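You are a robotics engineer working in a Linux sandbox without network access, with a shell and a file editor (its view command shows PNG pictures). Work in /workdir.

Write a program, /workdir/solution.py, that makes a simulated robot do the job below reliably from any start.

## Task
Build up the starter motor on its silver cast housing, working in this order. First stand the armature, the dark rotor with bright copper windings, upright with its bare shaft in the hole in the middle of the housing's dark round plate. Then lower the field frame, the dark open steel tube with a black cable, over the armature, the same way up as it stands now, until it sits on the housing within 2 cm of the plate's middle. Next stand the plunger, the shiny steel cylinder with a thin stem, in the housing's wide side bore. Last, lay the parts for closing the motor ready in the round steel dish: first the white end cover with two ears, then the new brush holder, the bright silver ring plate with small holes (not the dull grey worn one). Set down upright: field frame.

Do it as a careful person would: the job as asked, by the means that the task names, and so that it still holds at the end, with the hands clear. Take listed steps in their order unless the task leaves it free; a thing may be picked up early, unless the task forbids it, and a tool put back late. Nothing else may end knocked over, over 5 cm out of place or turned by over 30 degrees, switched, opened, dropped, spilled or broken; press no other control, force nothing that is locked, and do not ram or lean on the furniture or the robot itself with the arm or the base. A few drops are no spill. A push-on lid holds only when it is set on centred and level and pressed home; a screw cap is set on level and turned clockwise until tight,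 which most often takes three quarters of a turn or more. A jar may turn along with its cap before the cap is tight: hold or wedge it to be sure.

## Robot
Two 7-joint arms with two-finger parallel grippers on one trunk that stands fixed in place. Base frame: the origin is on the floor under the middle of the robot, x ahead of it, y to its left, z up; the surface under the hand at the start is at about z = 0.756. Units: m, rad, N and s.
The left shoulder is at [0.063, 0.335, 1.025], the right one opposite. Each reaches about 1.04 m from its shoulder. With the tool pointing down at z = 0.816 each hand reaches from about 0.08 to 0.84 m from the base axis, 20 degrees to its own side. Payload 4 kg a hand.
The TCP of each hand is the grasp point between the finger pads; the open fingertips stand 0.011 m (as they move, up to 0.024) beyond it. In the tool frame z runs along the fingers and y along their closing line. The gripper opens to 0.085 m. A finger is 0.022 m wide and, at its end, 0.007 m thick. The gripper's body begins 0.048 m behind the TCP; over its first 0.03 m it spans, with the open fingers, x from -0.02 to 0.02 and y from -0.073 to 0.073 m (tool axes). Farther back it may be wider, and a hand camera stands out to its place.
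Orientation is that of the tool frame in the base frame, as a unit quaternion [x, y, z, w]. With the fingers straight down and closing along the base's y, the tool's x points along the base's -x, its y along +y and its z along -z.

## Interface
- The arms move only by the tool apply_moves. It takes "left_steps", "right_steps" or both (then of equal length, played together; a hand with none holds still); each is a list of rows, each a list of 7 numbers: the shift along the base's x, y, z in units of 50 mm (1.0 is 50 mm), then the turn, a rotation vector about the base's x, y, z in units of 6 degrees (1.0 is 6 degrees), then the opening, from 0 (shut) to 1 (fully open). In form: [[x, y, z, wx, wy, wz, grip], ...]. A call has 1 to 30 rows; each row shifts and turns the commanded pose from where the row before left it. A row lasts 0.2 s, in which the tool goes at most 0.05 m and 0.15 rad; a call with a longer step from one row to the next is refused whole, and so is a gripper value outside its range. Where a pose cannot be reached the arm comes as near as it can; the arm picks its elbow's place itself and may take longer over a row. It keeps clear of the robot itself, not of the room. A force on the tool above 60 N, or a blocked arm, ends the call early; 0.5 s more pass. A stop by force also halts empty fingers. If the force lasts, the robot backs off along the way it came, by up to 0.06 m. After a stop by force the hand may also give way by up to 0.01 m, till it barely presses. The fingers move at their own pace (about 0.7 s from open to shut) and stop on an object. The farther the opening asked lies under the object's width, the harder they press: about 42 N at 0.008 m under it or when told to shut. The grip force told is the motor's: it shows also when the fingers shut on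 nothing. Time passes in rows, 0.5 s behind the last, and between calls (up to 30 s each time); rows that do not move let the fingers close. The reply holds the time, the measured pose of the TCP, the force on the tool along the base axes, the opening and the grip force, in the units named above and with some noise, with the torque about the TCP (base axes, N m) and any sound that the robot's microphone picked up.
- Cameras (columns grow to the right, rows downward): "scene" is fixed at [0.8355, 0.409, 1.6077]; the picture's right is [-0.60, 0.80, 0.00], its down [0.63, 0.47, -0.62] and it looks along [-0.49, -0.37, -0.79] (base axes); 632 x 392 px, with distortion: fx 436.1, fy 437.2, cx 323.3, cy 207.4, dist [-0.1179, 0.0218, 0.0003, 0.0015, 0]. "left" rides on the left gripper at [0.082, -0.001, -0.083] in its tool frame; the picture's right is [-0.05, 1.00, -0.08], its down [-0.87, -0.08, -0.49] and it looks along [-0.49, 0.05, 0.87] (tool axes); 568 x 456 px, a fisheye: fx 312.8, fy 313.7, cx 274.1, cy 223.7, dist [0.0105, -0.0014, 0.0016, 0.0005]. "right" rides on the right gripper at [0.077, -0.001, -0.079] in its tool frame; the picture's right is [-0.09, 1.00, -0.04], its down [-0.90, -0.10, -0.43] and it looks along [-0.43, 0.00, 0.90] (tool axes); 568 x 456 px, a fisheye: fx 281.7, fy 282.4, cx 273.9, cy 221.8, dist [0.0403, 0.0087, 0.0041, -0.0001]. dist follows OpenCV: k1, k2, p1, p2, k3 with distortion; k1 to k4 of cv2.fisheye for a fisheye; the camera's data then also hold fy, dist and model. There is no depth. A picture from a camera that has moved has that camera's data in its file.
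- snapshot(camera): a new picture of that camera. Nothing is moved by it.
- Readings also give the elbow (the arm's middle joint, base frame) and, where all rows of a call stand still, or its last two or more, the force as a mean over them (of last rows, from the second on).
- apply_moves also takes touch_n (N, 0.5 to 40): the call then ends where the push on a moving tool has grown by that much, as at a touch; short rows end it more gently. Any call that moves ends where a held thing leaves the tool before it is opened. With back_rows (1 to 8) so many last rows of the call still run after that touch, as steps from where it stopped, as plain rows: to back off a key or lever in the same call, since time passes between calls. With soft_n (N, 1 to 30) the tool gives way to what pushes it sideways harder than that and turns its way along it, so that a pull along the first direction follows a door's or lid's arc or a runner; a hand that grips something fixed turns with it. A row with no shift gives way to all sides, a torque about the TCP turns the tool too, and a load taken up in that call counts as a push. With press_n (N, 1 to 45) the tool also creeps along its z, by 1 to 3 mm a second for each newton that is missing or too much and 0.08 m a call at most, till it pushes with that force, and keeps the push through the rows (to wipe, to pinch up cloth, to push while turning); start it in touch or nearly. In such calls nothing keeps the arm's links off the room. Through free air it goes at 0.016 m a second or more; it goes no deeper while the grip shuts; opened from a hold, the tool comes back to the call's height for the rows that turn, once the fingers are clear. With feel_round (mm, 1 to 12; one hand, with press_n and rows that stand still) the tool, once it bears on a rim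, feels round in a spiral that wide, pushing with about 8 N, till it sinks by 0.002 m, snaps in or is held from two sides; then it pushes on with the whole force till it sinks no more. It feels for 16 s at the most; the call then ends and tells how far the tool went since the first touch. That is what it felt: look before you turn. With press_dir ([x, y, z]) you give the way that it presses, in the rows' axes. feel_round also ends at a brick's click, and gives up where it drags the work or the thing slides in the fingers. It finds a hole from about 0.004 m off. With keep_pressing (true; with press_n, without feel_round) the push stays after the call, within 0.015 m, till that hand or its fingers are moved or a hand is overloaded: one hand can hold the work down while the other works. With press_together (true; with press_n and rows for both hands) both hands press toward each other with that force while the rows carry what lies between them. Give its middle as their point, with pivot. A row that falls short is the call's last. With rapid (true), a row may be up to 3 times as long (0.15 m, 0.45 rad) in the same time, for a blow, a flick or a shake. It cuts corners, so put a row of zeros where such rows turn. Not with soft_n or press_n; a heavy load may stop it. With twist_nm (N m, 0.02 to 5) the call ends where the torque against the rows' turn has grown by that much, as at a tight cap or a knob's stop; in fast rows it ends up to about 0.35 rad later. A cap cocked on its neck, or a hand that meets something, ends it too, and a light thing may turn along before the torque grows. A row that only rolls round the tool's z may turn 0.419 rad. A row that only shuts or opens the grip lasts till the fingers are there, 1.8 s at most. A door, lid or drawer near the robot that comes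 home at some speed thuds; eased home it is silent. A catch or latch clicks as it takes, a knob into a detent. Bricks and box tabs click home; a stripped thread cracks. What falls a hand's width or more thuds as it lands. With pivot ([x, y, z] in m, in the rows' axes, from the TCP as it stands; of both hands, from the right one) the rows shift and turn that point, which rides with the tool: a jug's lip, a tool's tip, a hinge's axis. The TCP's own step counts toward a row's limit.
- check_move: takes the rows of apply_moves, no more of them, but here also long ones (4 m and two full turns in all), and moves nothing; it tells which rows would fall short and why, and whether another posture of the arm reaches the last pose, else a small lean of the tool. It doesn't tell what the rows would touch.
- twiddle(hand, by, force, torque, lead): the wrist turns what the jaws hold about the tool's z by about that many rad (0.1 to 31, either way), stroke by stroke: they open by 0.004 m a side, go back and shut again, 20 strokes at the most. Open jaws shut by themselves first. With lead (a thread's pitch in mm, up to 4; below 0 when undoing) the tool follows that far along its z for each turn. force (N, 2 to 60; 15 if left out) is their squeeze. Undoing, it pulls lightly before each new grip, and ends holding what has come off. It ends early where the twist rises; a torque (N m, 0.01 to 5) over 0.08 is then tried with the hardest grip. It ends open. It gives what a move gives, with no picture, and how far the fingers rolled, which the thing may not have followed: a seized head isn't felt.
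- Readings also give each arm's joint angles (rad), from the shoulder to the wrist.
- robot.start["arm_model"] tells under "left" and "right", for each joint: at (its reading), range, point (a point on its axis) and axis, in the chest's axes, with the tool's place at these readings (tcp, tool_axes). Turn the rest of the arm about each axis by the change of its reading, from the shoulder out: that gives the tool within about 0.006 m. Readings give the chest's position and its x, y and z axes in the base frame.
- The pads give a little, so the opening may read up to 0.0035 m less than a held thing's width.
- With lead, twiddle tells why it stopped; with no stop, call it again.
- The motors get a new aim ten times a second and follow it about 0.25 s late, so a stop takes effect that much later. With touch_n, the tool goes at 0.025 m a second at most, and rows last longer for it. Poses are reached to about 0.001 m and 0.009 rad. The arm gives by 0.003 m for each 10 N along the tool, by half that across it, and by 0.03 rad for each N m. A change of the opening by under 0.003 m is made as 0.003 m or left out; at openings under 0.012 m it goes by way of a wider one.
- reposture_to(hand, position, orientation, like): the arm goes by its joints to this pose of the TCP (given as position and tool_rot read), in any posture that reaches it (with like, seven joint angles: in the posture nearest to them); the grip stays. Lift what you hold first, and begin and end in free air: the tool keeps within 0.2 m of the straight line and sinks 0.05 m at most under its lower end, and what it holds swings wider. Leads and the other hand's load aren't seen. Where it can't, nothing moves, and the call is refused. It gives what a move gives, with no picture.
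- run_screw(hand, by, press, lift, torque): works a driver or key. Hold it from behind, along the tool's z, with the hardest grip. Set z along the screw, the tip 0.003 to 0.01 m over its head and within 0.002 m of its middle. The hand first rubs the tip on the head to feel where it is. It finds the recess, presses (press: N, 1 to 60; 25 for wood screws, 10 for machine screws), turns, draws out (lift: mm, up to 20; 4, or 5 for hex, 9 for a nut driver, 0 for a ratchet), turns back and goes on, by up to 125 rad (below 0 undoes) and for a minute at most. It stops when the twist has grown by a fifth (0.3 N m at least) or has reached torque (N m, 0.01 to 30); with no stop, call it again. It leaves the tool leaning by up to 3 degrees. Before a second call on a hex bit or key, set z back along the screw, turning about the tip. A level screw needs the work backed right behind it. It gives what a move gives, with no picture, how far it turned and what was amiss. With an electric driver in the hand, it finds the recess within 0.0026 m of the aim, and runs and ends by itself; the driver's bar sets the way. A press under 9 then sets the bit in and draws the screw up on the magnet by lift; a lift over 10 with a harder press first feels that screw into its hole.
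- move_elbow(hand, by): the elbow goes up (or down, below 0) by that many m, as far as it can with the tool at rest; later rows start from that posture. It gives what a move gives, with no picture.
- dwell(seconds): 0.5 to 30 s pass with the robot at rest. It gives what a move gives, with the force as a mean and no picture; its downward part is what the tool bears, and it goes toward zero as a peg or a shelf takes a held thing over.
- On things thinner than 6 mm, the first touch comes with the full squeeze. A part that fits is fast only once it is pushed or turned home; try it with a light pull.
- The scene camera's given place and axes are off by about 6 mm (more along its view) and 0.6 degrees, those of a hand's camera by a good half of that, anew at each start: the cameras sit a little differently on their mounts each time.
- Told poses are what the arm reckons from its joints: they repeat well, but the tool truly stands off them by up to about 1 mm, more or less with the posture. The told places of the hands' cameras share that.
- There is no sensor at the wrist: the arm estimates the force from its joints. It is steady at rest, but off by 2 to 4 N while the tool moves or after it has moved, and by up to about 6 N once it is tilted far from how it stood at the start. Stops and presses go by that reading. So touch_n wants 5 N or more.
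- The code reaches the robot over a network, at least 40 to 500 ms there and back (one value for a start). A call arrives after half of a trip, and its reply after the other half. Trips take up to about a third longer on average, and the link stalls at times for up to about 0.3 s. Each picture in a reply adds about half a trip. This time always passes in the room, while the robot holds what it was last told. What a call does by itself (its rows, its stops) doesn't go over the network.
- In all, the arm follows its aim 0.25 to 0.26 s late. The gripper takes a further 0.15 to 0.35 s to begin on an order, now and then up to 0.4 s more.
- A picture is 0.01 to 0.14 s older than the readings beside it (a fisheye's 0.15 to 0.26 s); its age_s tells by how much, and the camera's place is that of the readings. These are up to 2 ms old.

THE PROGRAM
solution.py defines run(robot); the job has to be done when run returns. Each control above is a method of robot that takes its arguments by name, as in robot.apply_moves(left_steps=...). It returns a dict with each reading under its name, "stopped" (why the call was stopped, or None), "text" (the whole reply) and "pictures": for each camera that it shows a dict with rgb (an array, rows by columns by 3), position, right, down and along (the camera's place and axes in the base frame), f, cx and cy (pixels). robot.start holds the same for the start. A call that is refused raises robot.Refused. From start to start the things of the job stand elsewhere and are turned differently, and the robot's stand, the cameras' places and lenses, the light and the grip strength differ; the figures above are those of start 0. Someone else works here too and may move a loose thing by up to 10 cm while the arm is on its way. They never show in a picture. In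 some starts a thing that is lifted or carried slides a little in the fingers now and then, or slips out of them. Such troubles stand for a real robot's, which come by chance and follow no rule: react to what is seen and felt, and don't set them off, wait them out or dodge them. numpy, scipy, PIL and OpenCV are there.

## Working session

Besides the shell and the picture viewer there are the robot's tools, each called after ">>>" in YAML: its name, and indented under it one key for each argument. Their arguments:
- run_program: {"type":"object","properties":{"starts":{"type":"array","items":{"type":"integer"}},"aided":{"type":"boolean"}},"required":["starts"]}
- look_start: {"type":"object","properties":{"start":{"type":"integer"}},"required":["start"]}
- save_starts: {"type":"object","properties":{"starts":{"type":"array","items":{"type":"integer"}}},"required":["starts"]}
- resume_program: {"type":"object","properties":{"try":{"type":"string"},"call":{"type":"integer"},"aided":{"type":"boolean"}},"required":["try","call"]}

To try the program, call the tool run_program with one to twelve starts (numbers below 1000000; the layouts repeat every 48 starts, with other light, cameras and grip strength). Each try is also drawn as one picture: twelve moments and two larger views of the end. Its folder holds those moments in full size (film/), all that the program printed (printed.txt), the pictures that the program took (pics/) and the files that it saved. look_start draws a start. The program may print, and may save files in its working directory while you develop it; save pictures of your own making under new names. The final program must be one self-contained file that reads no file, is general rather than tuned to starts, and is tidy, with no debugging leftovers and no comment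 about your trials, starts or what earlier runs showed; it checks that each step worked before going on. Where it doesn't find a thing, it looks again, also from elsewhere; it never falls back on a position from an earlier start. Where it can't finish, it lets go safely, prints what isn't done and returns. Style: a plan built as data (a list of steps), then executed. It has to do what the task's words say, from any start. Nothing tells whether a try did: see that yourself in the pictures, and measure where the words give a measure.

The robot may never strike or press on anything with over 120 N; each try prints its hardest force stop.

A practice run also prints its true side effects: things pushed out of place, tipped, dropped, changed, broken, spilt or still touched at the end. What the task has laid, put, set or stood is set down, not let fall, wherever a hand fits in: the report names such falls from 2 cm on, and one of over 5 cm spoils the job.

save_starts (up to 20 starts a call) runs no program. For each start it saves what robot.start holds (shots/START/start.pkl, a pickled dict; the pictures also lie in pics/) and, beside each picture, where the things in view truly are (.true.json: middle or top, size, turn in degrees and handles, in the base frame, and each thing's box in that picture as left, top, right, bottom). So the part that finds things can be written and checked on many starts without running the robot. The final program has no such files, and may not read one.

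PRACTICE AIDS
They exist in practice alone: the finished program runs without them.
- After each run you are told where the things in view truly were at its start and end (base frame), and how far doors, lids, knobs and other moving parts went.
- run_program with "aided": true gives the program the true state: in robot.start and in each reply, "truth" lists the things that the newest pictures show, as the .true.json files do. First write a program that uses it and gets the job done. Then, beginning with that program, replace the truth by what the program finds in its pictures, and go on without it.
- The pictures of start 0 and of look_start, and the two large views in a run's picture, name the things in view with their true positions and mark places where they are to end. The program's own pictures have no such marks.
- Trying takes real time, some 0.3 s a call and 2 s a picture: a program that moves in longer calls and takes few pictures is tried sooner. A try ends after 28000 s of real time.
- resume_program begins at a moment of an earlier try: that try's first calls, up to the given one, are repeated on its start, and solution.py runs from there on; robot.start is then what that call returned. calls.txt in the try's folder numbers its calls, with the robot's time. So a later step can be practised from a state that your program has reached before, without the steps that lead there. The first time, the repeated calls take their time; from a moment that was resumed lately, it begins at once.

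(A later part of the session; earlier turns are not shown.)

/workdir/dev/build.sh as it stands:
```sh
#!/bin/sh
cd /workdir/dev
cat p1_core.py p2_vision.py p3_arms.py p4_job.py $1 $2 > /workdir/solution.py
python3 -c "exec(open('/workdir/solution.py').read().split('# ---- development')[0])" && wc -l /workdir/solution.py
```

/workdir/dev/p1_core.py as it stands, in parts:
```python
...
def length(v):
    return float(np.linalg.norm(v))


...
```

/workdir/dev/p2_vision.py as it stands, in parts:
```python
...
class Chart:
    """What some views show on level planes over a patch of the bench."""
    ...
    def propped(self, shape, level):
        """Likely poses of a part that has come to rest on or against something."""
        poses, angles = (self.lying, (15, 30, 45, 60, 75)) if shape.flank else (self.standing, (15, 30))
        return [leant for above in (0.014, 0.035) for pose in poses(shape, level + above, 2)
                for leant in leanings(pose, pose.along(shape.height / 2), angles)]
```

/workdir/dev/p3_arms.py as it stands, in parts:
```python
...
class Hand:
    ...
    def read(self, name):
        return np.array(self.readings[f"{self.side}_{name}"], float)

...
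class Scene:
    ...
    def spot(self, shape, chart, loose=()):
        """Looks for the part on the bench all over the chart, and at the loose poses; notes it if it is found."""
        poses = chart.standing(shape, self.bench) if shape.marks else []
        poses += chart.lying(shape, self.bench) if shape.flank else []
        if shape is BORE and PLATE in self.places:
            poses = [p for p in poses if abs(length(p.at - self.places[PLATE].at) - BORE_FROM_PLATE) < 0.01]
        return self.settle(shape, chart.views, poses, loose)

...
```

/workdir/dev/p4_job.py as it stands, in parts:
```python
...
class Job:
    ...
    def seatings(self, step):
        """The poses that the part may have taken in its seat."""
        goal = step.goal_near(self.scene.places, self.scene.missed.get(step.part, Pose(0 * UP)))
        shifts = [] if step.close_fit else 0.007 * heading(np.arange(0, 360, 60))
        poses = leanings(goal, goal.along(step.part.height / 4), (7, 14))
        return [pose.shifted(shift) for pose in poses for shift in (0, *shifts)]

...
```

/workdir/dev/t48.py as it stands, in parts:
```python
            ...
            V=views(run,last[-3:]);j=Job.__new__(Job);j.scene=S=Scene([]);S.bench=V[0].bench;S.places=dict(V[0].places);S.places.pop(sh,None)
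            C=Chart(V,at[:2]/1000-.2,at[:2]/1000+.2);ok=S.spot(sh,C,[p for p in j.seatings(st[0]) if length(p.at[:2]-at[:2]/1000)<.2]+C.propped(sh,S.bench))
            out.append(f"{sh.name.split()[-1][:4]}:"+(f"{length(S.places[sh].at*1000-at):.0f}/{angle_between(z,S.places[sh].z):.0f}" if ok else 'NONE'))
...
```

View /workdir/runs/061_start316/film.png

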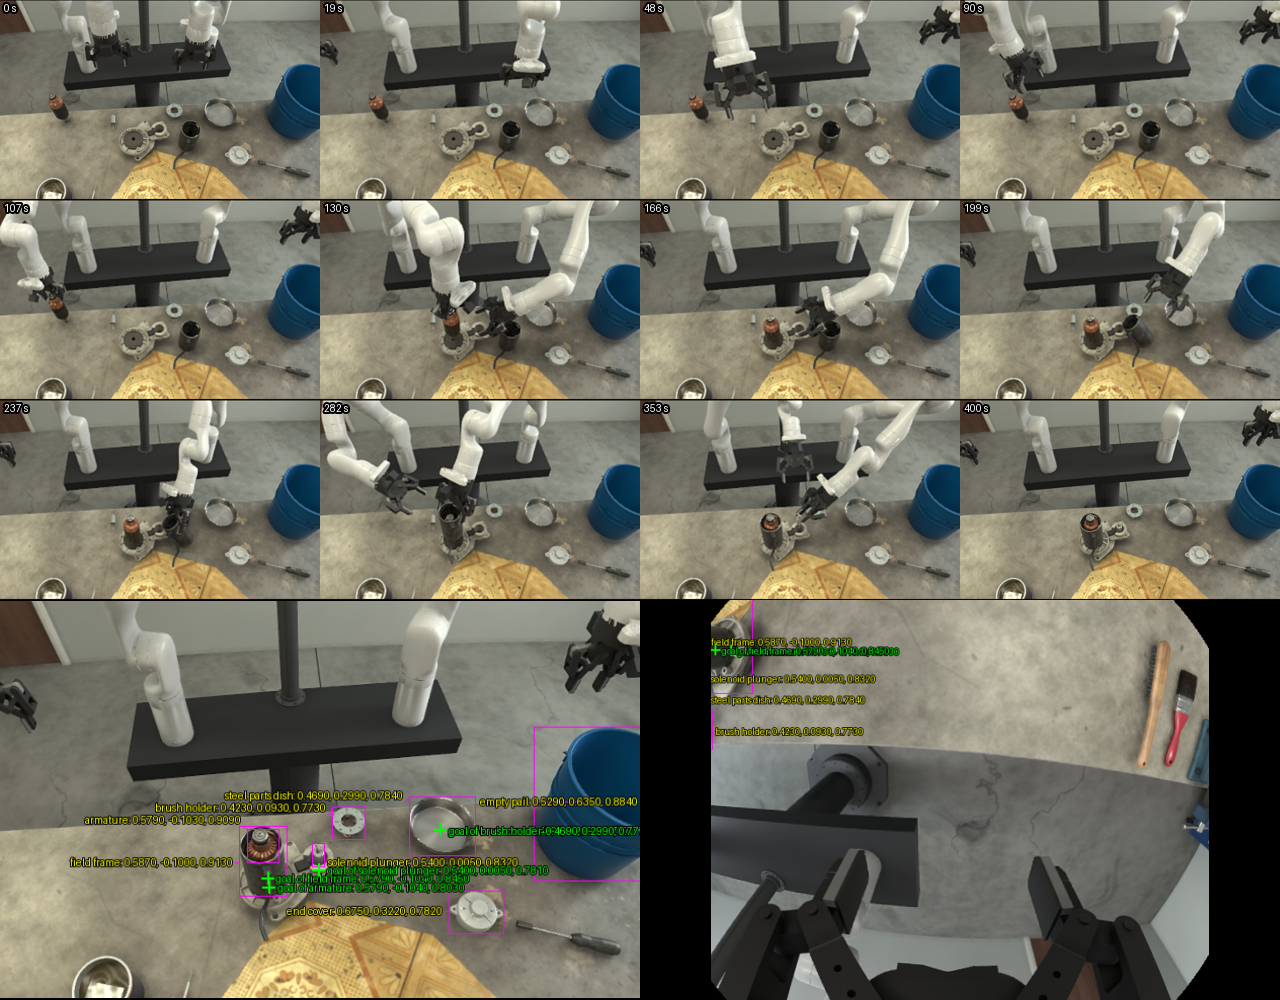

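```bash
cd /workdir/dev; python3 - <<'E'
s=open('t48.py').read()
s=s.replace("ok=S.spot(sh,Chart(V,at[:2]/1000-.2,at[:2]/1000+.2),j.seatings(st[0]))","C=Chart(V,at[:2]/1000-.2,at[:2]/1000+.2);ok=S.spot(sh,C,[p for p in j.seatings(st[0]) if length(p.at[:2]-at[:2]/1000)<.2]+C.propped(sh,S.bench))")
open('t48.py','w').write(s)
E
timeout 560 python3 t48.py '045_*' '047_*' '052_*' '055_start30*' '060_start31[3457]' '060_start32*'; echo; ./build.sh p9_debug.py
```

```text
45_129 arma:0/0 cove:1/3 | 45_132 cove:0/0 | 45_134 cove:0/0 | 45_135 fram:0/0 cove:6/173 cove:19/176 cove:8/174 cove:7/170 cove:19/177 cove:7/161 cove:18/174 cove:7/170 | 45_136 cove:0/0 | 45_137 arma:0/0 cove:0/0 hold:0/0 | 47_129 arma:0/0 arma:0/0 arma:1/0 arma:0/0 arma:0/0 arma:0/0 cove:0/0 cove:0/0 hold:0/0 | 47_142 arma:0/0 | 47_143 cove:0/0 hold:0/0 | 52_246 arma:0/0 arma:0/0 | 52_288 fram:NONE fram:1/2 | 52_291 cove:0/0 | 52_293 cove:0/0 | 52_300 cove:0/0 | 55_301 arma:0/0 arma:0/0 | 55_303 cove:0/0 cove:0/0 | 55_304 arma:0/0 | 55_305 fram:0/0 | 55_306 cove:0/0 | 55_308 arma:0/0 cove:0/0 cove:0/0 cove:0/0 | 60_314 fram:0/0 | 60_315 arma:0/0 hold:0/0 | 60_317 cove:0/0 | 60_320 cove:0/0 | 60_322 cove:0/0 hold:0/0 | 60_323 cove:0/0 | 
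1616 /workdir/solution.py
```

>>> run_program:
  starts: [325,326,327,328,329,330,331,332,333,334,335,336]

```text
start 325: the program ran to its end; ended at 751 s after 314 calls; force stops 0; side effects: none; picture: runs/062_start325/film.png
truly, at the start (base frame, m): armature middle [0.484, -0.531, 0.866], turned -132.0 degrees; housing bearing bore top [0.596, -0.208, 0.8], turned -94.0 degrees; field frame middle [0.633, 0.052, 0.828], turned 8.0 degrees; field frame seat top [0.596, -0.208, 0.842], turned -94.0 degrees; solenoid plunger middle [0.457, -0.293, 0.772], turned -93.0 degrees; end cover middle [0.889, 0.273, 0.779], turned -20.0 degrees; screw dish top [0.505, 0.223, 0.774], turned 143.0 degrees; brush holder middle [0.474, 0.004, 0.77], turned 62.0 degrees; number one carbon brush middle [0.484, 0.022, 0.769], slid to -0.0 (shut 0.0, open 0.007); number four carbon brush middle [0.492, -0.006, 0.769], slid to -0.0 (shut 0.0, open 0.007); steel parts dish middle [0.505, 0.223, 0.781], turned 143.0 degrees; field lead middle [0.689, 0.019, 0.802]; drive housing middle [0.582, -0.16, 0.803], turned -94.0 degrees
truly, at the end (base frame, m): armature middle [0.596, -0.209, 0.906], turned -86.0 degrees; housing bearing bore top [0.596, -0.209, 0.8], turned -95.0 degrees; field frame middle [0.6, -0.216, 0.91], turned -50.0 degrees; field frame seat top [0.596, -0.209, 0.842], turned -95.0 degrees; solenoid plunger middle [0.563, -0.098, 0.829], turned -73.0 degrees; plunger bore top [0.562, -0.099, 0.778], turned -95.0 degrees; end cover middle [0.49, 0.245, 0.793], turned 10.0 degrees; screw dish top [0.5, 0.228, 0.774], turned 147.0 degrees; brush holder middle [0.513, 0.204, 0.801], turned -29.0 degrees; empty pail handle middle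 [0.601, 0.639, 0.911], turned to -0.0 degrees (shut 0.0, open 236.0); empty pail middle [0.604, 0.561, 0.88], turned 92.0 degrees; field lead middle [0.601, -0.281, 0.883]
truly, parts that move: number one carbon brush slides from 0 (shut) to 7 (open) mm: -0 at the start, -0 to -0 on the way, -0 at the end; number four carbon brush slides from 0 (shut) to 7 (open) mm: -0 at the start, -0 to -0 on the way, -0 at the end; number three carbon brush slides from 0 (shut) to 7 (open) mm: -0 at the start, -0 to -0 on the way, -0 at the end; shift lever turns from 0 (shut) to 25 (open) degrees: -0 at the start, -0 to -0 on the way, -0 at the end; number two carbon brush slides from 0 (shut) to 7 (open) mm: -0 at the start, -0 to -0 on the way, -0 at the end; empty pail handle turns from 0 (shut) to 236 (open) degrees: -0 at the start, -0 to -0 on the way, -0 at the end; impact wrench anvil turns from 0 (shut) to 360 (open) degrees: 0 at the start, 0 to 0 on the way, 0 at the end
done: stand the armature in the hole of the housing's plate
done: lower the field frame over the armature
done: stand the plunger in the side bore
lay the end cover in the dish: the fingers did not close on the end cover
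done: lay the end cover in the dish
lay the new brush holder in the dish: stopped in row 7 (left hand): the held thing left the tool; the commanded pose is now the measured one
lay the new brush holder in the dish: stopped in row 7 (left hand): the held thing left the tool; the commanded pose is now the measured one
lay the new brush holder in the dish: the dish is not where it was
done: lay the new brush holder in the dish

start 326: the program ran to its end; ended at 432 s after 188 calls; force stops 0; side effects: none; picture: runs/062_start326/film.png
truly, at the start (base frame, m): armature middle [0.506, -0.417, 0.869], turned -166.0 degrees; housing bearing bore top [0.619, -0.127, 0.804], turned -94.0 degrees; field frame middle [0.64, 0.134, 0.831], turned -27.0 degrees; field frame seat top [0.619, -0.127, 0.846], turned -94.0 degrees; solenoid plunger middle [0.48, -0.214, 0.775], turned -92.0 degrees; end cover middle [0.727, 0.284, 0.783], turned -97.0 degrees; screw dish top [0.56, 0.394, 0.778], turned 18.0 degrees; brush holder middle [0.531, 0.075, 0.773], turned 80.0 degrees; drive housing middle [0.604, -0.079, 0.807], turned -94.0 degrees
truly, at the end (base frame, m): armature middle [0.619, -0.128, 0.909], turned -137.0 degrees; housing bearing bore top [0.619, -0.127, 0.804], turned -94.0 degrees; field frame middle [0.625, -0.133, 0.913], turned -39.0 degrees; field frame seat top [0.619, -0.127, 0.846], turned -94.0 degrees; solenoid plunger middle [0.583, -0.019, 0.833], turned -70.0 degrees; plunger bore top [0.582, -0.018, 0.782], turned -94.0 degrees; end cover middle [0.549, 0.412, 0.797], turned -136.0 degrees; screw dish top [0.56, 0.394, 0.778], turned 18.0 degrees; brush holder middle [0.573, 0.37, 0.807], turned 34.0 degrees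; empty pail handle middle [0.518, 0.759, 0.926], turned to -0.0 degrees (shut 0.0, open 236.0); empty pail middle [0.595, 0.728, 0.893], turned 158.0 degrees; number two carbon brush middle [0.563, 0.385, 0.817], slid to -0.0 (shut 0.0, open 0.007); number three carbon brush middle [0.556, 0.359, 0.805], slid to -0.0 (shut 0.0, open 0.007); number one carbon brush middle [0.591, 0.382, 0.807], slid to -0.0 (shut 0.0, open 0.007); steel parts dish middle [0.56, 0.394, 0.785], turned 18.0 degrees; number four carbon brush middle [0.583, 0.356, 0.794], slid to -0.0 (shut 0.0, open 0.007)
truly, parts that move: number three carbon brush slides from 0 (shut) to 7 (open) mm: -0 at the start, -0 to -0 on the way, -0 at the end; number four carbon brush slides from 0 (shut) to 7 (open) mm: -0 at the start, -0 to -0 on the way, -0 at the end; shift lever turns from 0 (shut) to 25 (open) degrees: -0 at the start, -0 to -0 on the way, -0 at the end; empty pail handle turns from 0 (shut) to 236 (open) degrees: -0 at the start, -0 to -0 on the way, -0 at the end; number one carbon brush slides from 0 (shut) to 7 (open) mm: -0 at the start, -0 to -0 on the way, -0 at the end; number two carbon brush slides from 0 (shut) to 7 (open) mm: -0 at the start, -0 to -0 on the way, -0 at the end
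done: stand the armature in the hole of the housing's plate
done: lower the field frame over the armature
done: stand the plunger in the side bore
done: lay the end cover in the dish
done: lay the new brush holder in the dish

start 327: the program ran to its end; ended at 521 s after 227 calls; force stops 0; side effects: none; picture: runs/062_start327/film.png
truly, at the start (base frame, m): armature middle [0.409, -0.473, 0.875], turned 88.0 degrees; housing bearing bore top [0.557, -0.147, 0.809], turned -92.0 degrees; field frame middle [0.474, 0.153, 0.837], turned 176.0 degrees; field frame seat top [0.557, -0.147, 0.851], turned -92.0 degrees; solenoid plunger middle [0.422, -0.239, 0.781], turned -90.0 degrees; plunger bore top [0.517, -0.039, 0.787], turned -92.0 degrees; end cover middle [0.669, 0.243, 0.788], turned -89.0 degrees; screw dish top [0.439, 0.351, 0.783], turned 101.0 degrees; brush holder middle [0.412, 0.034, 0.779], turned -94.0 degrees; drive housing middle [0.541, -0.1, 0.812], turned -92.0 degrees; field lead middle [0.426, 0.197, 0.811]; number three carbon brush middle [0.414, 0.055, 0.778], slid to -0.0 (shut 0.0, open 0.007); number two carbon brush middle [0.433, 0.033, 0.778], slid to -0.0 (shut 0.0, open 0.007)
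truly, at the end (base frame, m): armature middle [0.557, -0.146, 0.915], turned 148.0 degrees; field frame middle [0.56, -0.154, 0.919], turned -68.0 degrees; field frame seat top [0.557, -0.147, 0.851], turned -92.0 degrees; solenoid plunger middle [0.517, -0.04, 0.838], turned -70.0 degrees; plunger bore top [0.517, -0.039, 0.787], turned -92.0 degrees; end cover middle [0.426, 0.369, 0.802], turned -135.0 degrees; screw dish top [0.437, 0.352, 0.783], turned 100.0 degrees; brush holder middle [0.452, 0.328, 0.809], turned -92.0 degrees; empty pail handle middle [0.546, 0.729, 0.92], turned to -0.0 degrees (shut 0.0, open 236.0); empty pail middle [0.557, 0.652, 0.889], turned 98.0 degrees; number three carbon brush middle [0.452, 0.347, 0.817], slid to -0.0 (shut 0.0, open 0.007); number four carbon brush middle [0.433, 0.325, 0.816], slid to -0.0 (shut 0.0, open 0.007); number two carbon brush middle [0.471, 0.331, 0.801], slid to -0.0 (shut 0.0, open 0.007); steel parts dish middle [0.437, 0.352, 0.79], turned 100.0 degrees; number one carbon brush middle [0.451, 0.309, 0.8], slid to -0.0 (shut 0.0, open 0.007); field lead middle [0.542, -0.216, 0.892]
truly, parts that move: number three carbon brush slides from 0 (shut) to 7 (open) mm: -0 at the start, -0 to -0 on the way, -0 at the end; number two carbon brush slides from 0 (shut) to 7 (open) mm: -0 at the start, -0 to -0 on the way, -0 at the end; number one carbon brush slides from 0 (shut) to 7 (open) mm: -0 at the start, -0 to -0 on the way, -0 at the end; shift lever turns from 0 (shut) to 25 (open) degrees: -0 at the start, -0 to -0 on the way, -0 at the end; number four carbon brush slides from 0 (shut) to 7 (open) mm: -0 at the start, -0 to -0 on the way, -0 at the end; empty pail handle turns from 0 (shut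) to 236 (open) degrees: -0 at the start, -0 to -0 on the way, -0 at the end
done: stand the armature in the hole of the housing's plate
lower the field frame over the armature: the fingers met something on their way to the field frame
done: lower the field frame over the armature
done: stand the plunger in the side bore
done: lay the end cover in the dish
done: lay the new brush holder in the dish

start 328: the program ran to its end; ended at 398 s after 196 calls; force stops 0; side effects: none; picture: runs/062_start328/film.png
truly, at the start (base frame, m): armature middle [0.452, -0.2, 0.862], turned 25.0 degrees; housing bearing bore top [0.553, -0.025, 0.797], turned -83.0 degrees; field frame middle [0.533, 0.251, 0.824], turned -83.0 degrees; field frame seat top [0.553, -0.025, 0.839], turned -83.0 degrees; solenoid plunger middle [0.432, -0.136, 0.768], turned -82.0 degrees; end cover middle [0.583, 0.416, 0.776], turned -88.0 degrees; screw dish top [0.375, 0.422, 0.771], turned 53.0 degrees; brush holder middle [0.382, 0.175, 0.766], turned -31.0 degrees; drive housing middle [0.529, 0.019, 0.8], turned -83.0 degrees; shift lever middle [0.501, 0.066, 0.792], turned to -0.0 degrees (shut 0.0, open 25.0); field lead middle [0.499, 0.196, 0.798]; number two carbon brush middle [0.393, 0.193, 0.765], slid to -0.0 (shut 0.0, open 0.007); number three carbon brush middle [0.364, 0.185, 0.765], slid to -0.0 (shut 0.0, open 0.007); steel parts dish middle [0.375, 0.422, 0.778], turned 53.0 degrees
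truly, at the end (base frame, m): armature middle [0.553, -0.026, 0.902], turned 40.0 degrees; housing bearing bore top [0.553, -0.025, 0.797], turned -83.0 degrees; field frame middle [0.56, -0.031, 0.906], turned -37.0 degrees; field frame seat top [0.553, -0.025, 0.839], turned -83.0 degrees; solenoid plunger middle [0.498, 0.075, 0.826], turned -61.0 degrees; plunger bore top [0.497, 0.076, 0.775], turned -83.0 degrees; end cover middle [0.366, 0.44, 0.79], turned -137.0 degrees; screw dish top [0.375, 0.423, 0.771], turned 52.0 degrees; brush holder middle [0.388, 0.4, 0.8], turned -60.0 degrees; empty pail handle middle [0.329, 0.79, 0.91], turned to -0.0 degrees (shut 0.0, open 236.0); number three carbon brush middle [0.38, 0.415, 0.811], slid to -0.0 (shut 0.0, open 0.007); number two carbon brush middle [0.406, 0.41, 0.799], slid to -0.0 (shut 0.0, open 0.007); empty pail middle [0.404, 0.766, 0.879], turned 163.0 degrees; number four carbon brush middle [0.37, 0.39, 0.799], slid to -0.0 (shut 0.0, open 0.007); number one carbon brush middle [0.397, 0.385, 0.787], slid to -0.0 (shut 0.0, open 0.007); steel parts dish middle [0.375, 0.423, 0.778], turned 52.0 degrees
truly, parts that move: shift lever turns from 0 (shut) to 25 (open) degrees: -0 at the start, -0 to -0 on the way, -0 at the end; number two carbon brush slides from 0 (shut) to 7 (open) mm: -0 at the start, -0 to -0 on the way, -0 at the end; number three carbon brush slides from 0 (shut) to 7 (open) mm: -0 at the start, -0 to -0 on the way, -0 at the end; empty pail handle turns from 0 (shut) to 236 (open) degrees: -0 at the start, -0 to -0 on the way, -0 at the end; number one carbon brush slides from 0 (shut) to 7 (open) mm: -0 at the start, -0 to -0 on the way, -0 at the end; number four carbon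 brush slides from 0 (shut) to 7 (open) mm: -0 at the start, -0 to -0 on the way, -0 at the end
done: stand the armature in the hole of the housing's plate
done: lower the field frame over the armature
done: stand the plunger in the side bore
done: lay the end cover in the dish
done: lay the new brush holder in the dish

start 329: the program ran to its end; ended at 402 s after 193 calls; force stops 0; side effects: none; picture: runs/062_start329/film.png
truly, at the start (base frame, m): armature middle [0.613, -0.277, 0.866], turned 177.0 degrees; housing bearing bore top [0.6, -0.035, 0.8], turned -85.0 degrees; field frame middle [0.589, 0.217, 0.828], turned -57.0 degrees; field frame seat top [0.6, -0.035, 0.842], turned -85.0 degrees; solenoid plunger middle [0.476, -0.141, 0.771], turned -84.0 degrees; end cover middle [0.62, 0.374, 0.779], turned 78.0 degrees; screw dish top [0.459, 0.436, 0.774], turned 109.0 degrees; brush holder middle [0.446, 0.193, 0.77], turned -23.0 degrees; field lead middle [0.582, 0.153, 0.801]; steel parts dish middle [0.459, 0.436, 0.781], turned 109.0 degrees; drive housing middle [0.578, 0.01, 0.803], turned -85.0 degrees
truly, at the end (base frame, m): armature middle [0.6, -0.034, 0.906], turned -138.0 degrees; housing bearing bore top [0.6, -0.035, 0.8], turned -85.0 degrees; field frame middle [0.607, -0.04, 0.91], turned -30.0 degrees; field frame seat top [0.6, -0.035, 0.842], turned -85.0 degrees; solenoid plunger middle [0.547, 0.068, 0.829], turned -62.0 degrees; plunger bore top [0.547, 0.068, 0.778], turned -85.0 degrees; end cover middle [0.449, 0.453, 0.793], turned 52.0 degrees; screw dish top [0.459, 0.438, 0.774], turned 109.0 degrees; brush holder middle [0.474, 0.414, 0.803], turned -70.0 degrees; number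 three carbon brush middle [0.467, 0.431, 0.814], slid to -0.0 (shut 0.0, open 0.007); number four carbon brush middle [0.454, 0.406, 0.804], slid to -0.0 (shut 0.0, open 0.007); number two carbon brush middle [0.493, 0.423, 0.801], slid to -0.0 (shut 0.0, open 0.007); number one carbon brush middle [0.479, 0.398, 0.791], slid to -0.0 (shut 0.0, open 0.007); steel parts dish middle [0.459, 0.438, 0.781], turned 109.0 degrees; empty pail middle [0.46, 0.784, 0.885], turned 90.0 degrees
truly, parts that move: shift lever turns from 0 (shut) to 25 (open) degrees: -0 at the start, -0 to -0 on the way, -0 at the end; number two carbon brush slides from 0 (shut) to 7 (open) mm: -0 at the start, -0 to -0 on the way, -0 at the end; number three carbon brush slides from 0 (shut) to 7 (open) mm: -0 at the start, -0 to -0 on the way, -0 at the end; number one carbon brush slides from 0 (shut) to 7 (open) mm: -0 at the start, -0 to -0 on the way, -0 at the end; number four carbon brush slides from 0 (shut) to 7 (open) mm: -0 at the start, -0 to -0 on the way, -0 at the end
done: stand the armature in the hole of the housing's plate
done: lower the field frame over the armature
done: stand the plunger in the side bore
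done: lay the end cover in the dish
done: lay the new brush holder in the dish

start 330: the program ran to its end; ended at 478 s after 192 calls; force stops 0; side effects: none; picture: runs/062_start330/film.png
truly, at the start (base frame, m): armature middle [0.582, -0.322, 0.868], turned 118.0 degrees; housing bearing bore top [0.59, -0.12, 0.802], turned -93.0 degrees; field frame middle [0.6, 0.146, 0.83], turned 46.0 degrees; field frame seat top [0.59, -0.12, 0.844], turned -93.0 degrees; solenoid plunger middle [0.453, -0.209, 0.774], turned -92.0 degrees; end cover middle [0.73, 0.272, 0.781], turned -176.0 degrees; screw dish top [0.523, 0.365, 0.776], turned -133.0 degrees; brush holder middle [0.46, 0.131, 0.772], turned -106.0 degrees; drive housing middle [0.575, -0.073, 0.805], turned -93.0 degrees; number three carbon brush middle [0.465, 0.152, 0.771], slid to -0.0 (shut 0.0, open 0.007); steel parts dish middle [0.523, 0.365, 0.783], turned -133.0 degrees; field lead middle [0.664, 0.154, 0.804]
truly, at the end (base frame, m): armature middle [0.591, -0.121, 0.908], turned 133.0 degrees; housing bearing bore top [0.59, -0.12, 0.802], turned -93.0 degrees; field frame middle [0.598, -0.124, 0.912], turned -25.0 degrees; field frame seat top [0.59, -0.12, 0.844], turned -93.0 degrees; solenoid plunger middle [0.553, -0.011, 0.831], turned -70.0 degrees; plunger bore top [0.552, -0.011, 0.78], turned -93.0 degrees; end cover middle [0.514, 0.383, 0.795], turned -164.0 degrees; screw dish top [0.522, 0.366, 0.776], turned -133.0 degrees; brush holder middle [0.533, 0.338, 0.803], turned -140.0 degrees; empty pail handle middle [0.569, 0.745, 0.902], turned to -0.0 degrees (shut 0.0, open 236.0); empty pail middle [0.578, 0.673, 0.874], turned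 97.0 degrees; number four carbon brush middle [0.518, 0.35, 0.812], slid to -0.0 (shut 0.0, open 0.007); number three carbon brush middle [0.547, 0.351, 0.812], slid to -0.0 (shut 0.0, open 0.007); steel parts dish middle [0.522, 0.366, 0.783], turned -133.0 degrees; number one carbon brush middle [0.518, 0.327, 0.793], slid to -0.0 (shut 0.0, open 0.007); number two carbon brush middle [0.548, 0.328, 0.793], slid to -0.0 (shut 0.0, open 0.007)
truly, parts that move: number three carbon brush slides from 0 (shut) to 7 (open) mm: -0 at the start, -0 to -0 on the way, -0 at the end; shift lever turns from 0 (shut) to 25 (open) degrees: -0 at the start, -0 to -0 on the way, -0 at the end; number four carbon brush slides from 0 (shut) to 7 (open) mm: -0 at the start, -0 to -0 on the way, -0 at the end; number one carbon brush slides from 0 (shut) to 7 (open) mm: -0 at the start, -0 to -0 on the way, -0 at the end; empty pail handle turns from 0 (shut) to 236 (open) degrees: -0 at the start, -0 to -0 on the way, -0 at the end; number two carbon brush slides from 0 (shut) to 7 (open) mm: -0 at the start, -0 to -0 on the way, -0 at the end
done: stand the armature in the hole of the housing's plate
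done: lower the field frame over the armature
done: stand the plunger in the side bore
done: lay the end cover in the dish
done: lay the new brush holder in the dish

start 331: the program ran to its end; ended at 399 s after 187 calls; force stops 0; side effects: none; picture: runs/062_start331/film.png
truly, at the start (base frame, m): armature middle [0.504, -0.476, 0.857], turned -88.0 degrees; housing bearing bore top [0.552, -0.143, 0.792], turned -94.0 degrees; field frame middle [0.585, 0.132, 0.819], turned -94.0 degrees; field frame seat top [0.552, -0.143, 0.834], turned -94.0 degrees; solenoid plunger middle [0.414, -0.23, 0.763], turned -93.0 degrees; plunger bore top [0.516, -0.034, 0.77], turned -94.0 degrees; end cover middle [0.641, 0.257, 0.771], turned 17.0 degrees; screw dish top [0.451, 0.324, 0.766], turned 100.0 degrees; brush holder middle [0.439, 0.081, 0.761], turned 76.0 degrees; drive housing middle [0.538, -0.096, 0.795], turned -94.0 degrees; shift lever middle [0.519, -0.044, 0.786], turned to -0.0 degrees (shut 0.0, open 25.0); field lead middle [0.541, 0.084, 0.793]; number one carbon brush middle [0.444, 0.101, 0.76], slid to -0.0 (shut 0.0, open 0.007); number three carbon brush middle [0.434, 0.06, 0.76], slid to -0.0 (shut 0.0, open 0.007); steel parts dish middle [0.451, 0.324, 0.773], turned 100.0 degrees
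truly, at the end (base frame, m): armature middle [0.553, -0.144, 0.897], turned -58.0 degrees; housing bearing bore top [0.552, -0.143, 0.792], turned -94.0 degrees; field frame middle [0.557, -0.149, 0.901], turned -51.0 degrees; field frame seat top [0.552, -0.143, 0.834], turned -94.0 degrees; solenoid plunger middle [0.516, -0.034, 0.821], turned -71.0 degrees; plunger bore top [0.516, -0.034, 0.77], turned -94.0 degrees; end cover middle [0.441, 0.342, 0.785], turned 14.0 degrees; screw dish top [0.45, 0.325, 0.766], turned 100.0 degrees; brush holder middle [0.462, 0.297, 0.792], turned 39.0 degrees; empty pail handle middle [0.532, 0.767, 0.903], turned to -0.0 degrees (shut 0.0, open 236.0); empty pail middle [0.546, 0.69, 0.872], turned 100.0 degrees; number two carbon brush middle [0.447, 0.308, 0.801], slid to -0.0 (shut 0.0, open 0.007); number one carbon brush middle [0.476, 0.309, 0.801], slid to -0.0 (shut 0.0, open 0.007); steel parts dish middle [0.45, 0.325, 0.773], turned 100.0 degrees; number three carbon brush middle [0.447, 0.285, 0.782], slid to -0.0 (shut 0.0, open 0.007); number four carbon brush middle [0.477, 0.286, 0.782], slid to -0.0 (shut 0.0, open 0.007)
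truly, parts that move: shift lever turns from 0 (shut) to 25 (open) degrees: -0 at the start, -0 to -0 on the way, -0 at the end; number one carbon brush slides from 0 (shut) to 7 (open) mm: -0 at the start, -0 to -0 on the way, -0 at the end; number three carbon brush slides from 0 (shut) to 7 (open) mm: -0 at the start, -0 to -0 on the way, -0 at the end; number four carbon brush slides from 0 (shut) to 7 (open) mm: -0 at the start, -0 to -0 on the way, -0 at the end; number two carbon brush slides from 0 (shut) to 7 (open) mm: -0 at the start, -0 to -0 on the way, -0 at the end; empty pail handle turns from 0 (shut) to 236 (open) degrees: -0 at the start, -0 to -0 on the way, -0 at the end
done: stand the armature in the hole of the housing's plate
done: lower the field frame over the armature
done: stand the plunger in the side bore
done: lay the end cover in the dish
done: lay the new brush holder in the dish

start 332: the program ran to its end; ended at 512 s after 228 calls; force stops 0; side effects: none; picture: runs/062_start332/film.png
truly, at the start (base frame, m): armature middle [0.563, -0.278, 0.864], turned 86.0 degrees; housing bearing bore top [0.615, -0.122, 0.799], turned -92.0 degrees; field frame middle [0.661, 0.163, 0.826], turned -110.0 degrees; field frame seat top [0.615, -0.122, 0.841], turned -92.0 degrees; solenoid plunger middle [0.479, -0.213, 0.77], turned -91.0 degrees; plunger bore top [0.576, -0.014, 0.777], turned -92.0 degrees; end cover middle [0.717, 0.299, 0.778], turned -93.0 degrees; screw dish top [0.565, 0.32, 0.773], turned -167.0 degrees; brush holder middle [0.519, 0.142, 0.768], turned 170.0 degrees; number four carbon brush middle [0.523, 0.163, 0.767], slid to -0.0 (shut 0.0, open 0.007); field lead middle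 [0.606, 0.128, 0.8]; steel parts dish middle [0.565, 0.32, 0.78], turned -167.0 degrees; drive housing middle [0.599, -0.075, 0.802], turned -92.0 degrees
truly, at the end (base frame, m): armature middle [0.614, -0.123, 0.904], turned 85.0 degrees; housing bearing bore top [0.615, -0.123, 0.799], turned -93.0 degrees; field frame middle [0.619, -0.13, 0.908], turned -47.0 degrees; field frame seat top [0.615, -0.123, 0.841], turned -93.0 degrees; solenoid plunger middle [0.577, -0.014, 0.828], turned -70.0 degrees; plunger bore top [0.577, -0.014, 0.777], turned -93.0 degrees; end cover middle [0.557, 0.338, 0.792], turned -135.0 degrees; screw dish top [0.565, 0.32, 0.773], turned -167.0 degrees; brush holder middle [0.578, 0.293, 0.799], turned 144.0 degrees; empty pail handle middle [0.562, 0.736, 0.913], turned to -0.0 degrees (shut 0.0, open 236.0); empty pail middle [0.617, 0.678, 0.882], turned 134.0 degrees; number one carbon brush middle [0.563, 0.305, 0.808], slid to -0.0 (shut 0.0, open 0.007); number four carbon brush middle [0.592, 0.306, 0.808], slid to -0.0 (shut 0.0, open 0.007)
truly, parts that move: number four carbon brush slides from 0 (shut) to 7 (open) mm: -0 at the start, -0 to -0 on the way, -0 at the end; shift lever turns from 0 (shut) to 25 (open) degrees: -0 at the start, -0 to -0 on the way, -0 at the end; number one carbon brush slides from 0 (shut) to 7 (open) mm: -0 at the start, -0 to -0 on the way, -0 at the end; empty pail handle turns from 0 (shut) to 236 (open) degrees: -0 at the start, -0 to -0 on the way, -0 at the end; number two carbon brush slides from 0 (shut) to 7 (open) mm: -0 at the start, -0 to -0 on the way, -0 at the end; number three carbon brush slides from 0 (shut) to 7 (open) mm: -0 at the start, -0 to -0 on the way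, -0 at the end
done: stand the armature in the hole of the housing's plate
done: lower the field frame over the armature
done: stand the plunger in the side bore
lay the end cover in the dish: the fingers did not close on the end cover
done: lay the end cover in the dish
done: lay the new brush holder in the dish

start 333: the program ran to its end; ended at 640 s after 296 calls; force stops 0; side effects: none; picture: runs/062_start333/film.png
truly, at the start (base frame, m): armature middle [0.475, -0.368, 0.868], turned 145.0 degrees; housing bearing bore top [0.561, -0.026, 0.803], turned -86.0 degrees; field frame middle [0.562, 0.214, 0.83], turned -51.0 degrees; field frame seat top [0.561, -0.026, 0.845], turned -86.0 degrees; solenoid plunger middle [0.436, -0.131, 0.774], turned -84.0 degrees; end cover middle [0.589, 0.357, 0.782], turned 87.0 degrees; screw dish top [0.399, 0.49, 0.777], turned 108.0 degrees; brush holder middle [0.387, 0.071, 0.772], turned -101.0 degrees; drive housing middle [0.54, 0.019, 0.806], turned -86.0 degrees; shift lever middle [0.514, 0.068, 0.798], turned to -0.0 degrees (shut 0.0, open 25.0); number one carbon brush middle [0.383, 0.051, 0.771], slid to -0.0 (shut 0.0, open 0.007); field lead middle [0.563, 0.149, 0.804]; number three carbon brush middle [0.391, 0.092, 0.771], slid to -0.0 (shut 0.0, open 0.007); steel parts dish middle [0.399, 0.49, 0.784], turned 108.0 degrees
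truly, at the end (base frame, m): armature middle [0.562, -0.026, 0.908], turned 176.0 degrees; housing bearing bore top [0.561, -0.026, 0.803], turned -86.0 degrees; field frame middle [0.568, -0.03, 0.912], turned -30.0 degrees; field frame seat top [0.561, -0.026, 0.845], turned -86.0 degrees; solenoid plunger middle [0.51, 0.077, 0.832], turned -63.0 degrees; plunger bore top [0.51, 0.077, 0.781], turned -86.0 degrees; end cover middle [0.39, 0.507, 0.796], turned 50.0 degrees; screw dish top [0.399, 0.491, 0.777], turned 109.0 degrees; brush holder middle [0.412, 0.468, 0.804], turned -126.0 degrees; number four carbon brush middle [0.394, 0.475, 0.812], slid to -0.0 (shut 0.0, open 0.007); number three carbon brush middle [0.423, 0.484, 0.812], slid to -0.0 (shut 0.0, open 0.007); number one carbon brush middle [0.401, 0.453, 0.793], slid to -0.0 (shut 0.0, open 0.007); number two carbon brush middle [0.429, 0.462, 0.793], slid to -0.0 (shut 0.0, open 0.007); steel parts dish middle [0.399, 0.491, 0.784], turned 109.0 degrees; empty pail middle [0.43, 0.824, 0.885], turned 97.0 degrees
truly, parts that move: shift lever turns from 0 (shut) to 25 (open) degrees: -0 at the start, -0 to -0 on the way, -0 at the end; number one carbon brush slides from 0 (shut) to 7 (open) mm: -0 at the start, -0 to -0 on the way, -0 at the end; number three carbon brush slides from 0 (shut) to 7 (open) mm: -0 at the start, -0 to -0 on the way, -0 at the end; number two carbon brush slides from 0 (shut) to 7 (open) mm: -0 at the start, -0 to -0 on the way, -0 at the end; number four carbon brush slides from 0 (shut) to 7 (open) mm: -0 at the start, -0 to -0 on the way, -0 at the end
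done: stand the armature in the hole of the housing's plate
done: lower the field frame over the armature
done: stand the plunger in the side bore
lay the end cover in the dish: the end cover is not where it was
lay the end cover in the dish: stopped in row 9 (left hand): the held thing left the tool; the commanded pose is now the measured one
lay the end cover in the dish: the end cover has slipped from the fingers
lay the end cover in the dish: stopped in row 8 (left hand): the held thing left the tool; the commanded pose is now the measured one
done: lay the end cover in the dish
done: lay the new brush holder in the dish

start 334: the program ran to its end; ended at 728 s after 354 calls; force stops 0; side effects: none; picture: runs/062_start334/film.png
truly, at the start (base frame, m): armature middle [0.503, -0.293, 0.859], turned -103.0 degrees; housing bearing bore top [0.541, -0.033, 0.793], turned -84.0 degrees; field frame middle [0.551, 0.248, 0.821], turned -101.0 degrees; field frame seat top [0.541, -0.033, 0.835], turned -84.0 degrees; solenoid plunger middle [0.418, -0.141, 0.764], turned -83.0 degrees; end cover middle [0.739, 0.502, 0.772], turned -23.0 degrees; screw dish top [0.37, 0.312, 0.767], turned 95.0 degrees; brush holder middle [0.393, 0.139, 0.763], turned -89.0 degrees; field lead middle [0.501, 0.206, 0.794]; steel parts dish middle [0.37, 0.312, 0.774], turned 95.0 degrees; shift lever middle [0.491, 0.06, 0.788], turned to -0.0 degrees (shut 0.0, open 25.0); drive housing middle [0.518, 0.012, 0.796], turned -84.0 degrees
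truly, at the end (base frame, m): armature middle [0.541, -0.034, 0.899], turned -117.0 degrees; housing bearing bore top [0.541, -0.033, 0.793], turned -84.0 degrees; field frame middle [0.547, -0.039, 0.903], turned -36.0 degrees; field frame seat top [0.541, -0.033, 0.835], turned -84.0 degrees; solenoid plunger middle [0.488, 0.069, 0.822], turned -64.0 degrees; plunger bore top [0.487, 0.069, 0.771], turned -84.0 degrees; end cover middle [0.361, 0.328, 0.786], turned -143.0 degrees; screw dish top [0.37, 0.312, 0.767], turned 94.0 degrees; brush holder middle [0.384, 0.288, 0.796], turned -150.0 degrees; empty pail handle middle [0.362, 0.753, 0.914], turned to -0.0 degrees (shut 0.0, open 236.0); empty pail middle [0.439, 0.72, 0.882], turned 157.0 degrees; number four carbon brush middle [0.376, 0.303, 0.807], slid to -0.0 (shut 0.0, open 0.007); number three carbon brush middle [0.402, 0.299, 0.795], slid to -0.0 (shut 0.0, open 0.007); nut driver middle [0.538, 0.489, 0.768], turned -164.0 degrees; number one carbon brush middle [0.366, 0.278, 0.795], slid to -0.0 (shut 0.0, open 0.007); steel parts dish middle [0.37, 0.312, 0.774], turned 94.0 degrees
truly, parts that move: shift lever turns from 0 (shut) to 25 (open) degrees: -0 at the start, -0 to -0 on the way, -0 at the end; number four carbon brush slides from 0 (shut) to 7 (open) mm: -0 at the start, -0 to -0 on the way, -0 at the end; empty pail handle turns from 0 (shut) to 236 (open) degrees: -0 at the start, -0 to -0 on the way, -0 at the end; number one carbon brush slides from 0 (shut) to 7 (open) mm: -0 at the start, -0 to -0 on the way, -0 at the end; number two carbon brush slides from 0 (shut) to 7 (open) mm: -0 at the start, -0 to -0 on the way, -0 at the end; number three carbon brush slides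 from 0 (shut) to 7 (open) mm: -0 at the start, -0 to -0 on the way, -0 at the end
stand the armature in the hole of the housing's plate: the armature has slid off its grip
done: stand the armature in the hole of the housing's plate
done: lower the field frame over the armature
stand the plunger in the side bore: the plunger has slipped from the fingers
stand the plunger in the side bore: the fingers did not close on the plunger
done: stand the plunger in the side bore
lay the end cover in the dish: the end cover has slipped from the fingers
done: lay the end cover in the dish
done: lay the new brush holder in the dish

start 335: the program ran to its end; ended at 413 s after 189 calls; force stops 0; side effects: none; picture: runs/062_start335/film.png
truly, at the start (base frame, m): armature middle [0.421, -0.417, 0.859], turned -32.0 degrees; housing bearing bore top [0.59, -0.125, 0.794], turned -94.0 degrees; field frame middle [0.595, 0.165, 0.821], turned 68.0 degrees; field frame seat top [0.59, -0.125, 0.836], turned -94.0 degrees; solenoid plunger middle [0.451, -0.212, 0.765], turned -93.0 degrees; end cover middle [0.859, 0.402, 0.773], turned 142.0 degrees; screw dish top [0.529, 0.403, 0.768], turned -27.0 degrees; brush holder middle [0.455, 0.08, 0.763], turned -97.0 degrees; drive housing middle [0.576, -0.078, 0.797], turned -94.0 degrees; shift lever middle [0.557, -0.026, 0.789], turned to -0.0 degrees (shut 0.0, open 25.0); number three carbon brush middle [0.457, 0.1, 0.762], slid to -0.0 (shut 0.0, open 0.007); number two carbon brush middle [0.475, 0.077, 0.762], slid to -0.0 (shut 0.0, open 0.007); field lead middle [0.652, 0.197, 0.795]; steel parts dish middle [0.529, 0.403, 0.775], turned -27.0 degrees
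truly, at the end (base frame, m): armature middle [0.59, -0.125, 0.899], turned 14.0 degrees; housing bearing bore top [0.59, -0.125, 0.794], turned -94.0 degrees; field frame middle [0.599, -0.125, 0.903], turned 11.0 degrees; field frame seat top [0.59, -0.126, 0.836], turned -94.0 degrees; solenoid plunger middle [0.554, -0.016, 0.823], turned -71.0 degrees; plunger bore top [0.554, -0.016, 0.772], turned -94.0 degrees; end cover middle [0.518, 0.423, 0.787], turned -150.0 degrees; screw dish top [0.528, 0.406, 0.768], turned -27.0 degrees; brush holder middle [0.544, 0.383, 0.797], turned -141.0 degrees; empty pail handle middle [0.563, 0.729, 0.904], turned to -0.0 degrees (shut 0.0, open 236.0); number four carbon brush middle [0.533, 0.397, 0.808], slid to -0.0 (shut 0.0, open 0.007); empty pail middle [0.626, 0.683, 0.874], turned 143.0 degrees; number one carbon brush middle [0.527, 0.37, 0.796], slid to -0.0 (shut 0.0, open 0.007); number three carbon brush middle [0.56, 0.396, 0.796], slid to -0.0 (shut 0.0, open 0.007); steel parts dish middle [0.528, 0.406, 0.775], turned -27.0 degrees; number two carbon brush middle [0.554, 0.37, 0.784], slid to -0.0 (shut 0.0, open 0.007)
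truly, parts that move: shift lever turns from 0 (shut) to 25 (open) degrees: -0 at the start, -0 to -0 on the way, -0 at the end; number three carbon brush slides from 0 (shut) to 7 (open) mm: -0 at the start, -0 to -0 on the way, -0 at the end; number two carbon brush slides from 0 (shut) to 7 (open) mm: -0 at the start, -0 to -0 on the way, -0 at the end; number one carbon brush slides from 0 (shut) to 7 (open) mm: -0 at the start, -0 to -0 on the way, -0 at the end; number four carbon brush slides from 0 (shut) to 7 (open) mm: -0 at the start, -0 to -0 on the way, -0 at the end; empty pail handle turns from 0 (shut) to 236 (open) degrees: -0 at the start, -0 to -0 on the way, -0 at the end; impact wrench anvil turns from 0 (shut) to 360 (open) degrees: 0 at the start, 0 to 0 on the way, 0 at the end
done: stand the armature in the hole of the housing's plate
done: lower the field frame over the armature
done: stand the plunger in the side bore
done: lay the end cover in the dish
done: lay the new brush holder in the dish

start 336: the program ran to its end; ended at 564 s after 264 calls; force stops 0; side effects: none; picture: runs/062_start336/film.png
truly, at the start (base frame, m): armature middle [0.485, -0.312, 0.861], turned -4.0 degrees; housing bearing bore top [0.553, -0.092, 0.796], turned -84.0 degrees; field frame middle [0.545, 0.143, 0.823], turned -160.0 degrees; field frame seat top [0.553, -0.092, 0.838], turned -84.0 degrees; solenoid plunger middle [0.431, -0.201, 0.767], turned -83.0 degrees; end cover middle [0.563, 0.299, 0.775], turned 100.0 degrees; screw dish top [0.408, 0.341, 0.77], turned -44.0 degrees; brush holder middle [0.388, 0.121, 0.765], turned -43.0 degrees; drive housing middle [0.53, -0.048, 0.799], turned -84.0 degrees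; shift lever middle [0.503, 0.0, 0.791], turned to -0.0 degrees (shut 0.0, open 25.0); field lead middle [0.484, 0.164, 0.797]; number two carbon brush middle [0.402, 0.136, 0.764], slid to -0.0 (shut 0.0, open 0.007); number three carbon brush middle [0.373, 0.135, 0.764], slid to -0.0 (shut 0.0, open 0.007); steel parts dish middle [0.408, 0.341, 0.777], turned -44.0 degrees
truly, at the end (base frame, m): armature middle [0.553, -0.092, 0.901], turned 21.0 degrees; housing bearing bore top [0.553, -0.092, 0.796], turned -84.0 degrees; field frame middle [0.554, -0.085, 0.905], turned 80.0 degrees; field frame seat top [0.553, -0.092, 0.838], turned -84.0 degrees; solenoid plunger middle [0.498, 0.009, 0.825], turned -61.0 degrees; plunger bore top [0.498, 0.009, 0.774], turned -84.0 degrees; end cover middle [0.398, 0.358, 0.789], turned 46.0 degrees; screw dish top [0.407, 0.341, 0.77], turned -44.0 degrees; brush holder middle [0.423, 0.317, 0.798], turned -76.0 degrees; empty pail handle middle [0.317, 0.691, 0.912], turned to -0.0 degrees (shut 0.0, open 236.0); empty pail middle [0.394, 0.666, 0.881], turned 162.0 degrees; number three carbon brush middle [0.418, 0.335, 0.809], slid to -0.0 (shut 0.0, open 0.007); number four carbon brush middle [0.403, 0.311, 0.801], slid to -0.0 (shut 0.0, open 0.007); number two carbon brush middle [0.442, 0.324, 0.795], slid to -0.0 (shut 0.0, open 0.007); steel parts dish middle [0.407, 0.341, 0.777], turned -44.0 degrees; number one carbon brush middle [0.427, 0.3, 0.786], slid to -0.0 (shut 0.0, open 0.007)
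truly, parts that move: shift lever turns from 0 (shut) to 25 (open) degrees: -0 at the start, -0 to -0 on the way, -0 at the end; number two carbon brush slides from 0 (shut) to 7 (open) mm: -0 at the start, -0 to -0 on the way, -0 at the end; number three carbon brush slides from 0 (shut) to 7 (open) mm: -0 at the start, -0 to -0 on the way, -0 at the end; number four carbon brush slides from 0 (shut) to 7 (open) mm: -0 at the start, -0 to -0 on the way, -0 at the end; number one carbon brush slides from 0 (shut) to 7 (open) mm: -0 at the start, -0 to -0 on the way, -0 at the end; empty pail handle turns from 0 (shut) to 236 (open) degrees: -0 at the start, -0 to -0 on the way, -0 at the end
stand the armature in the hole of the housing's plate: the armature has slid off its grip
stand the armature in the hole of the housing's plate: the armature has slipped from the fingers
done: stand the armature in the hole of the housing's plate
done: lower the field frame over the armature
done: stand the plunger in the side bore
done: lay the end cover in the dish
done: lay the new brush holder in the dish
```

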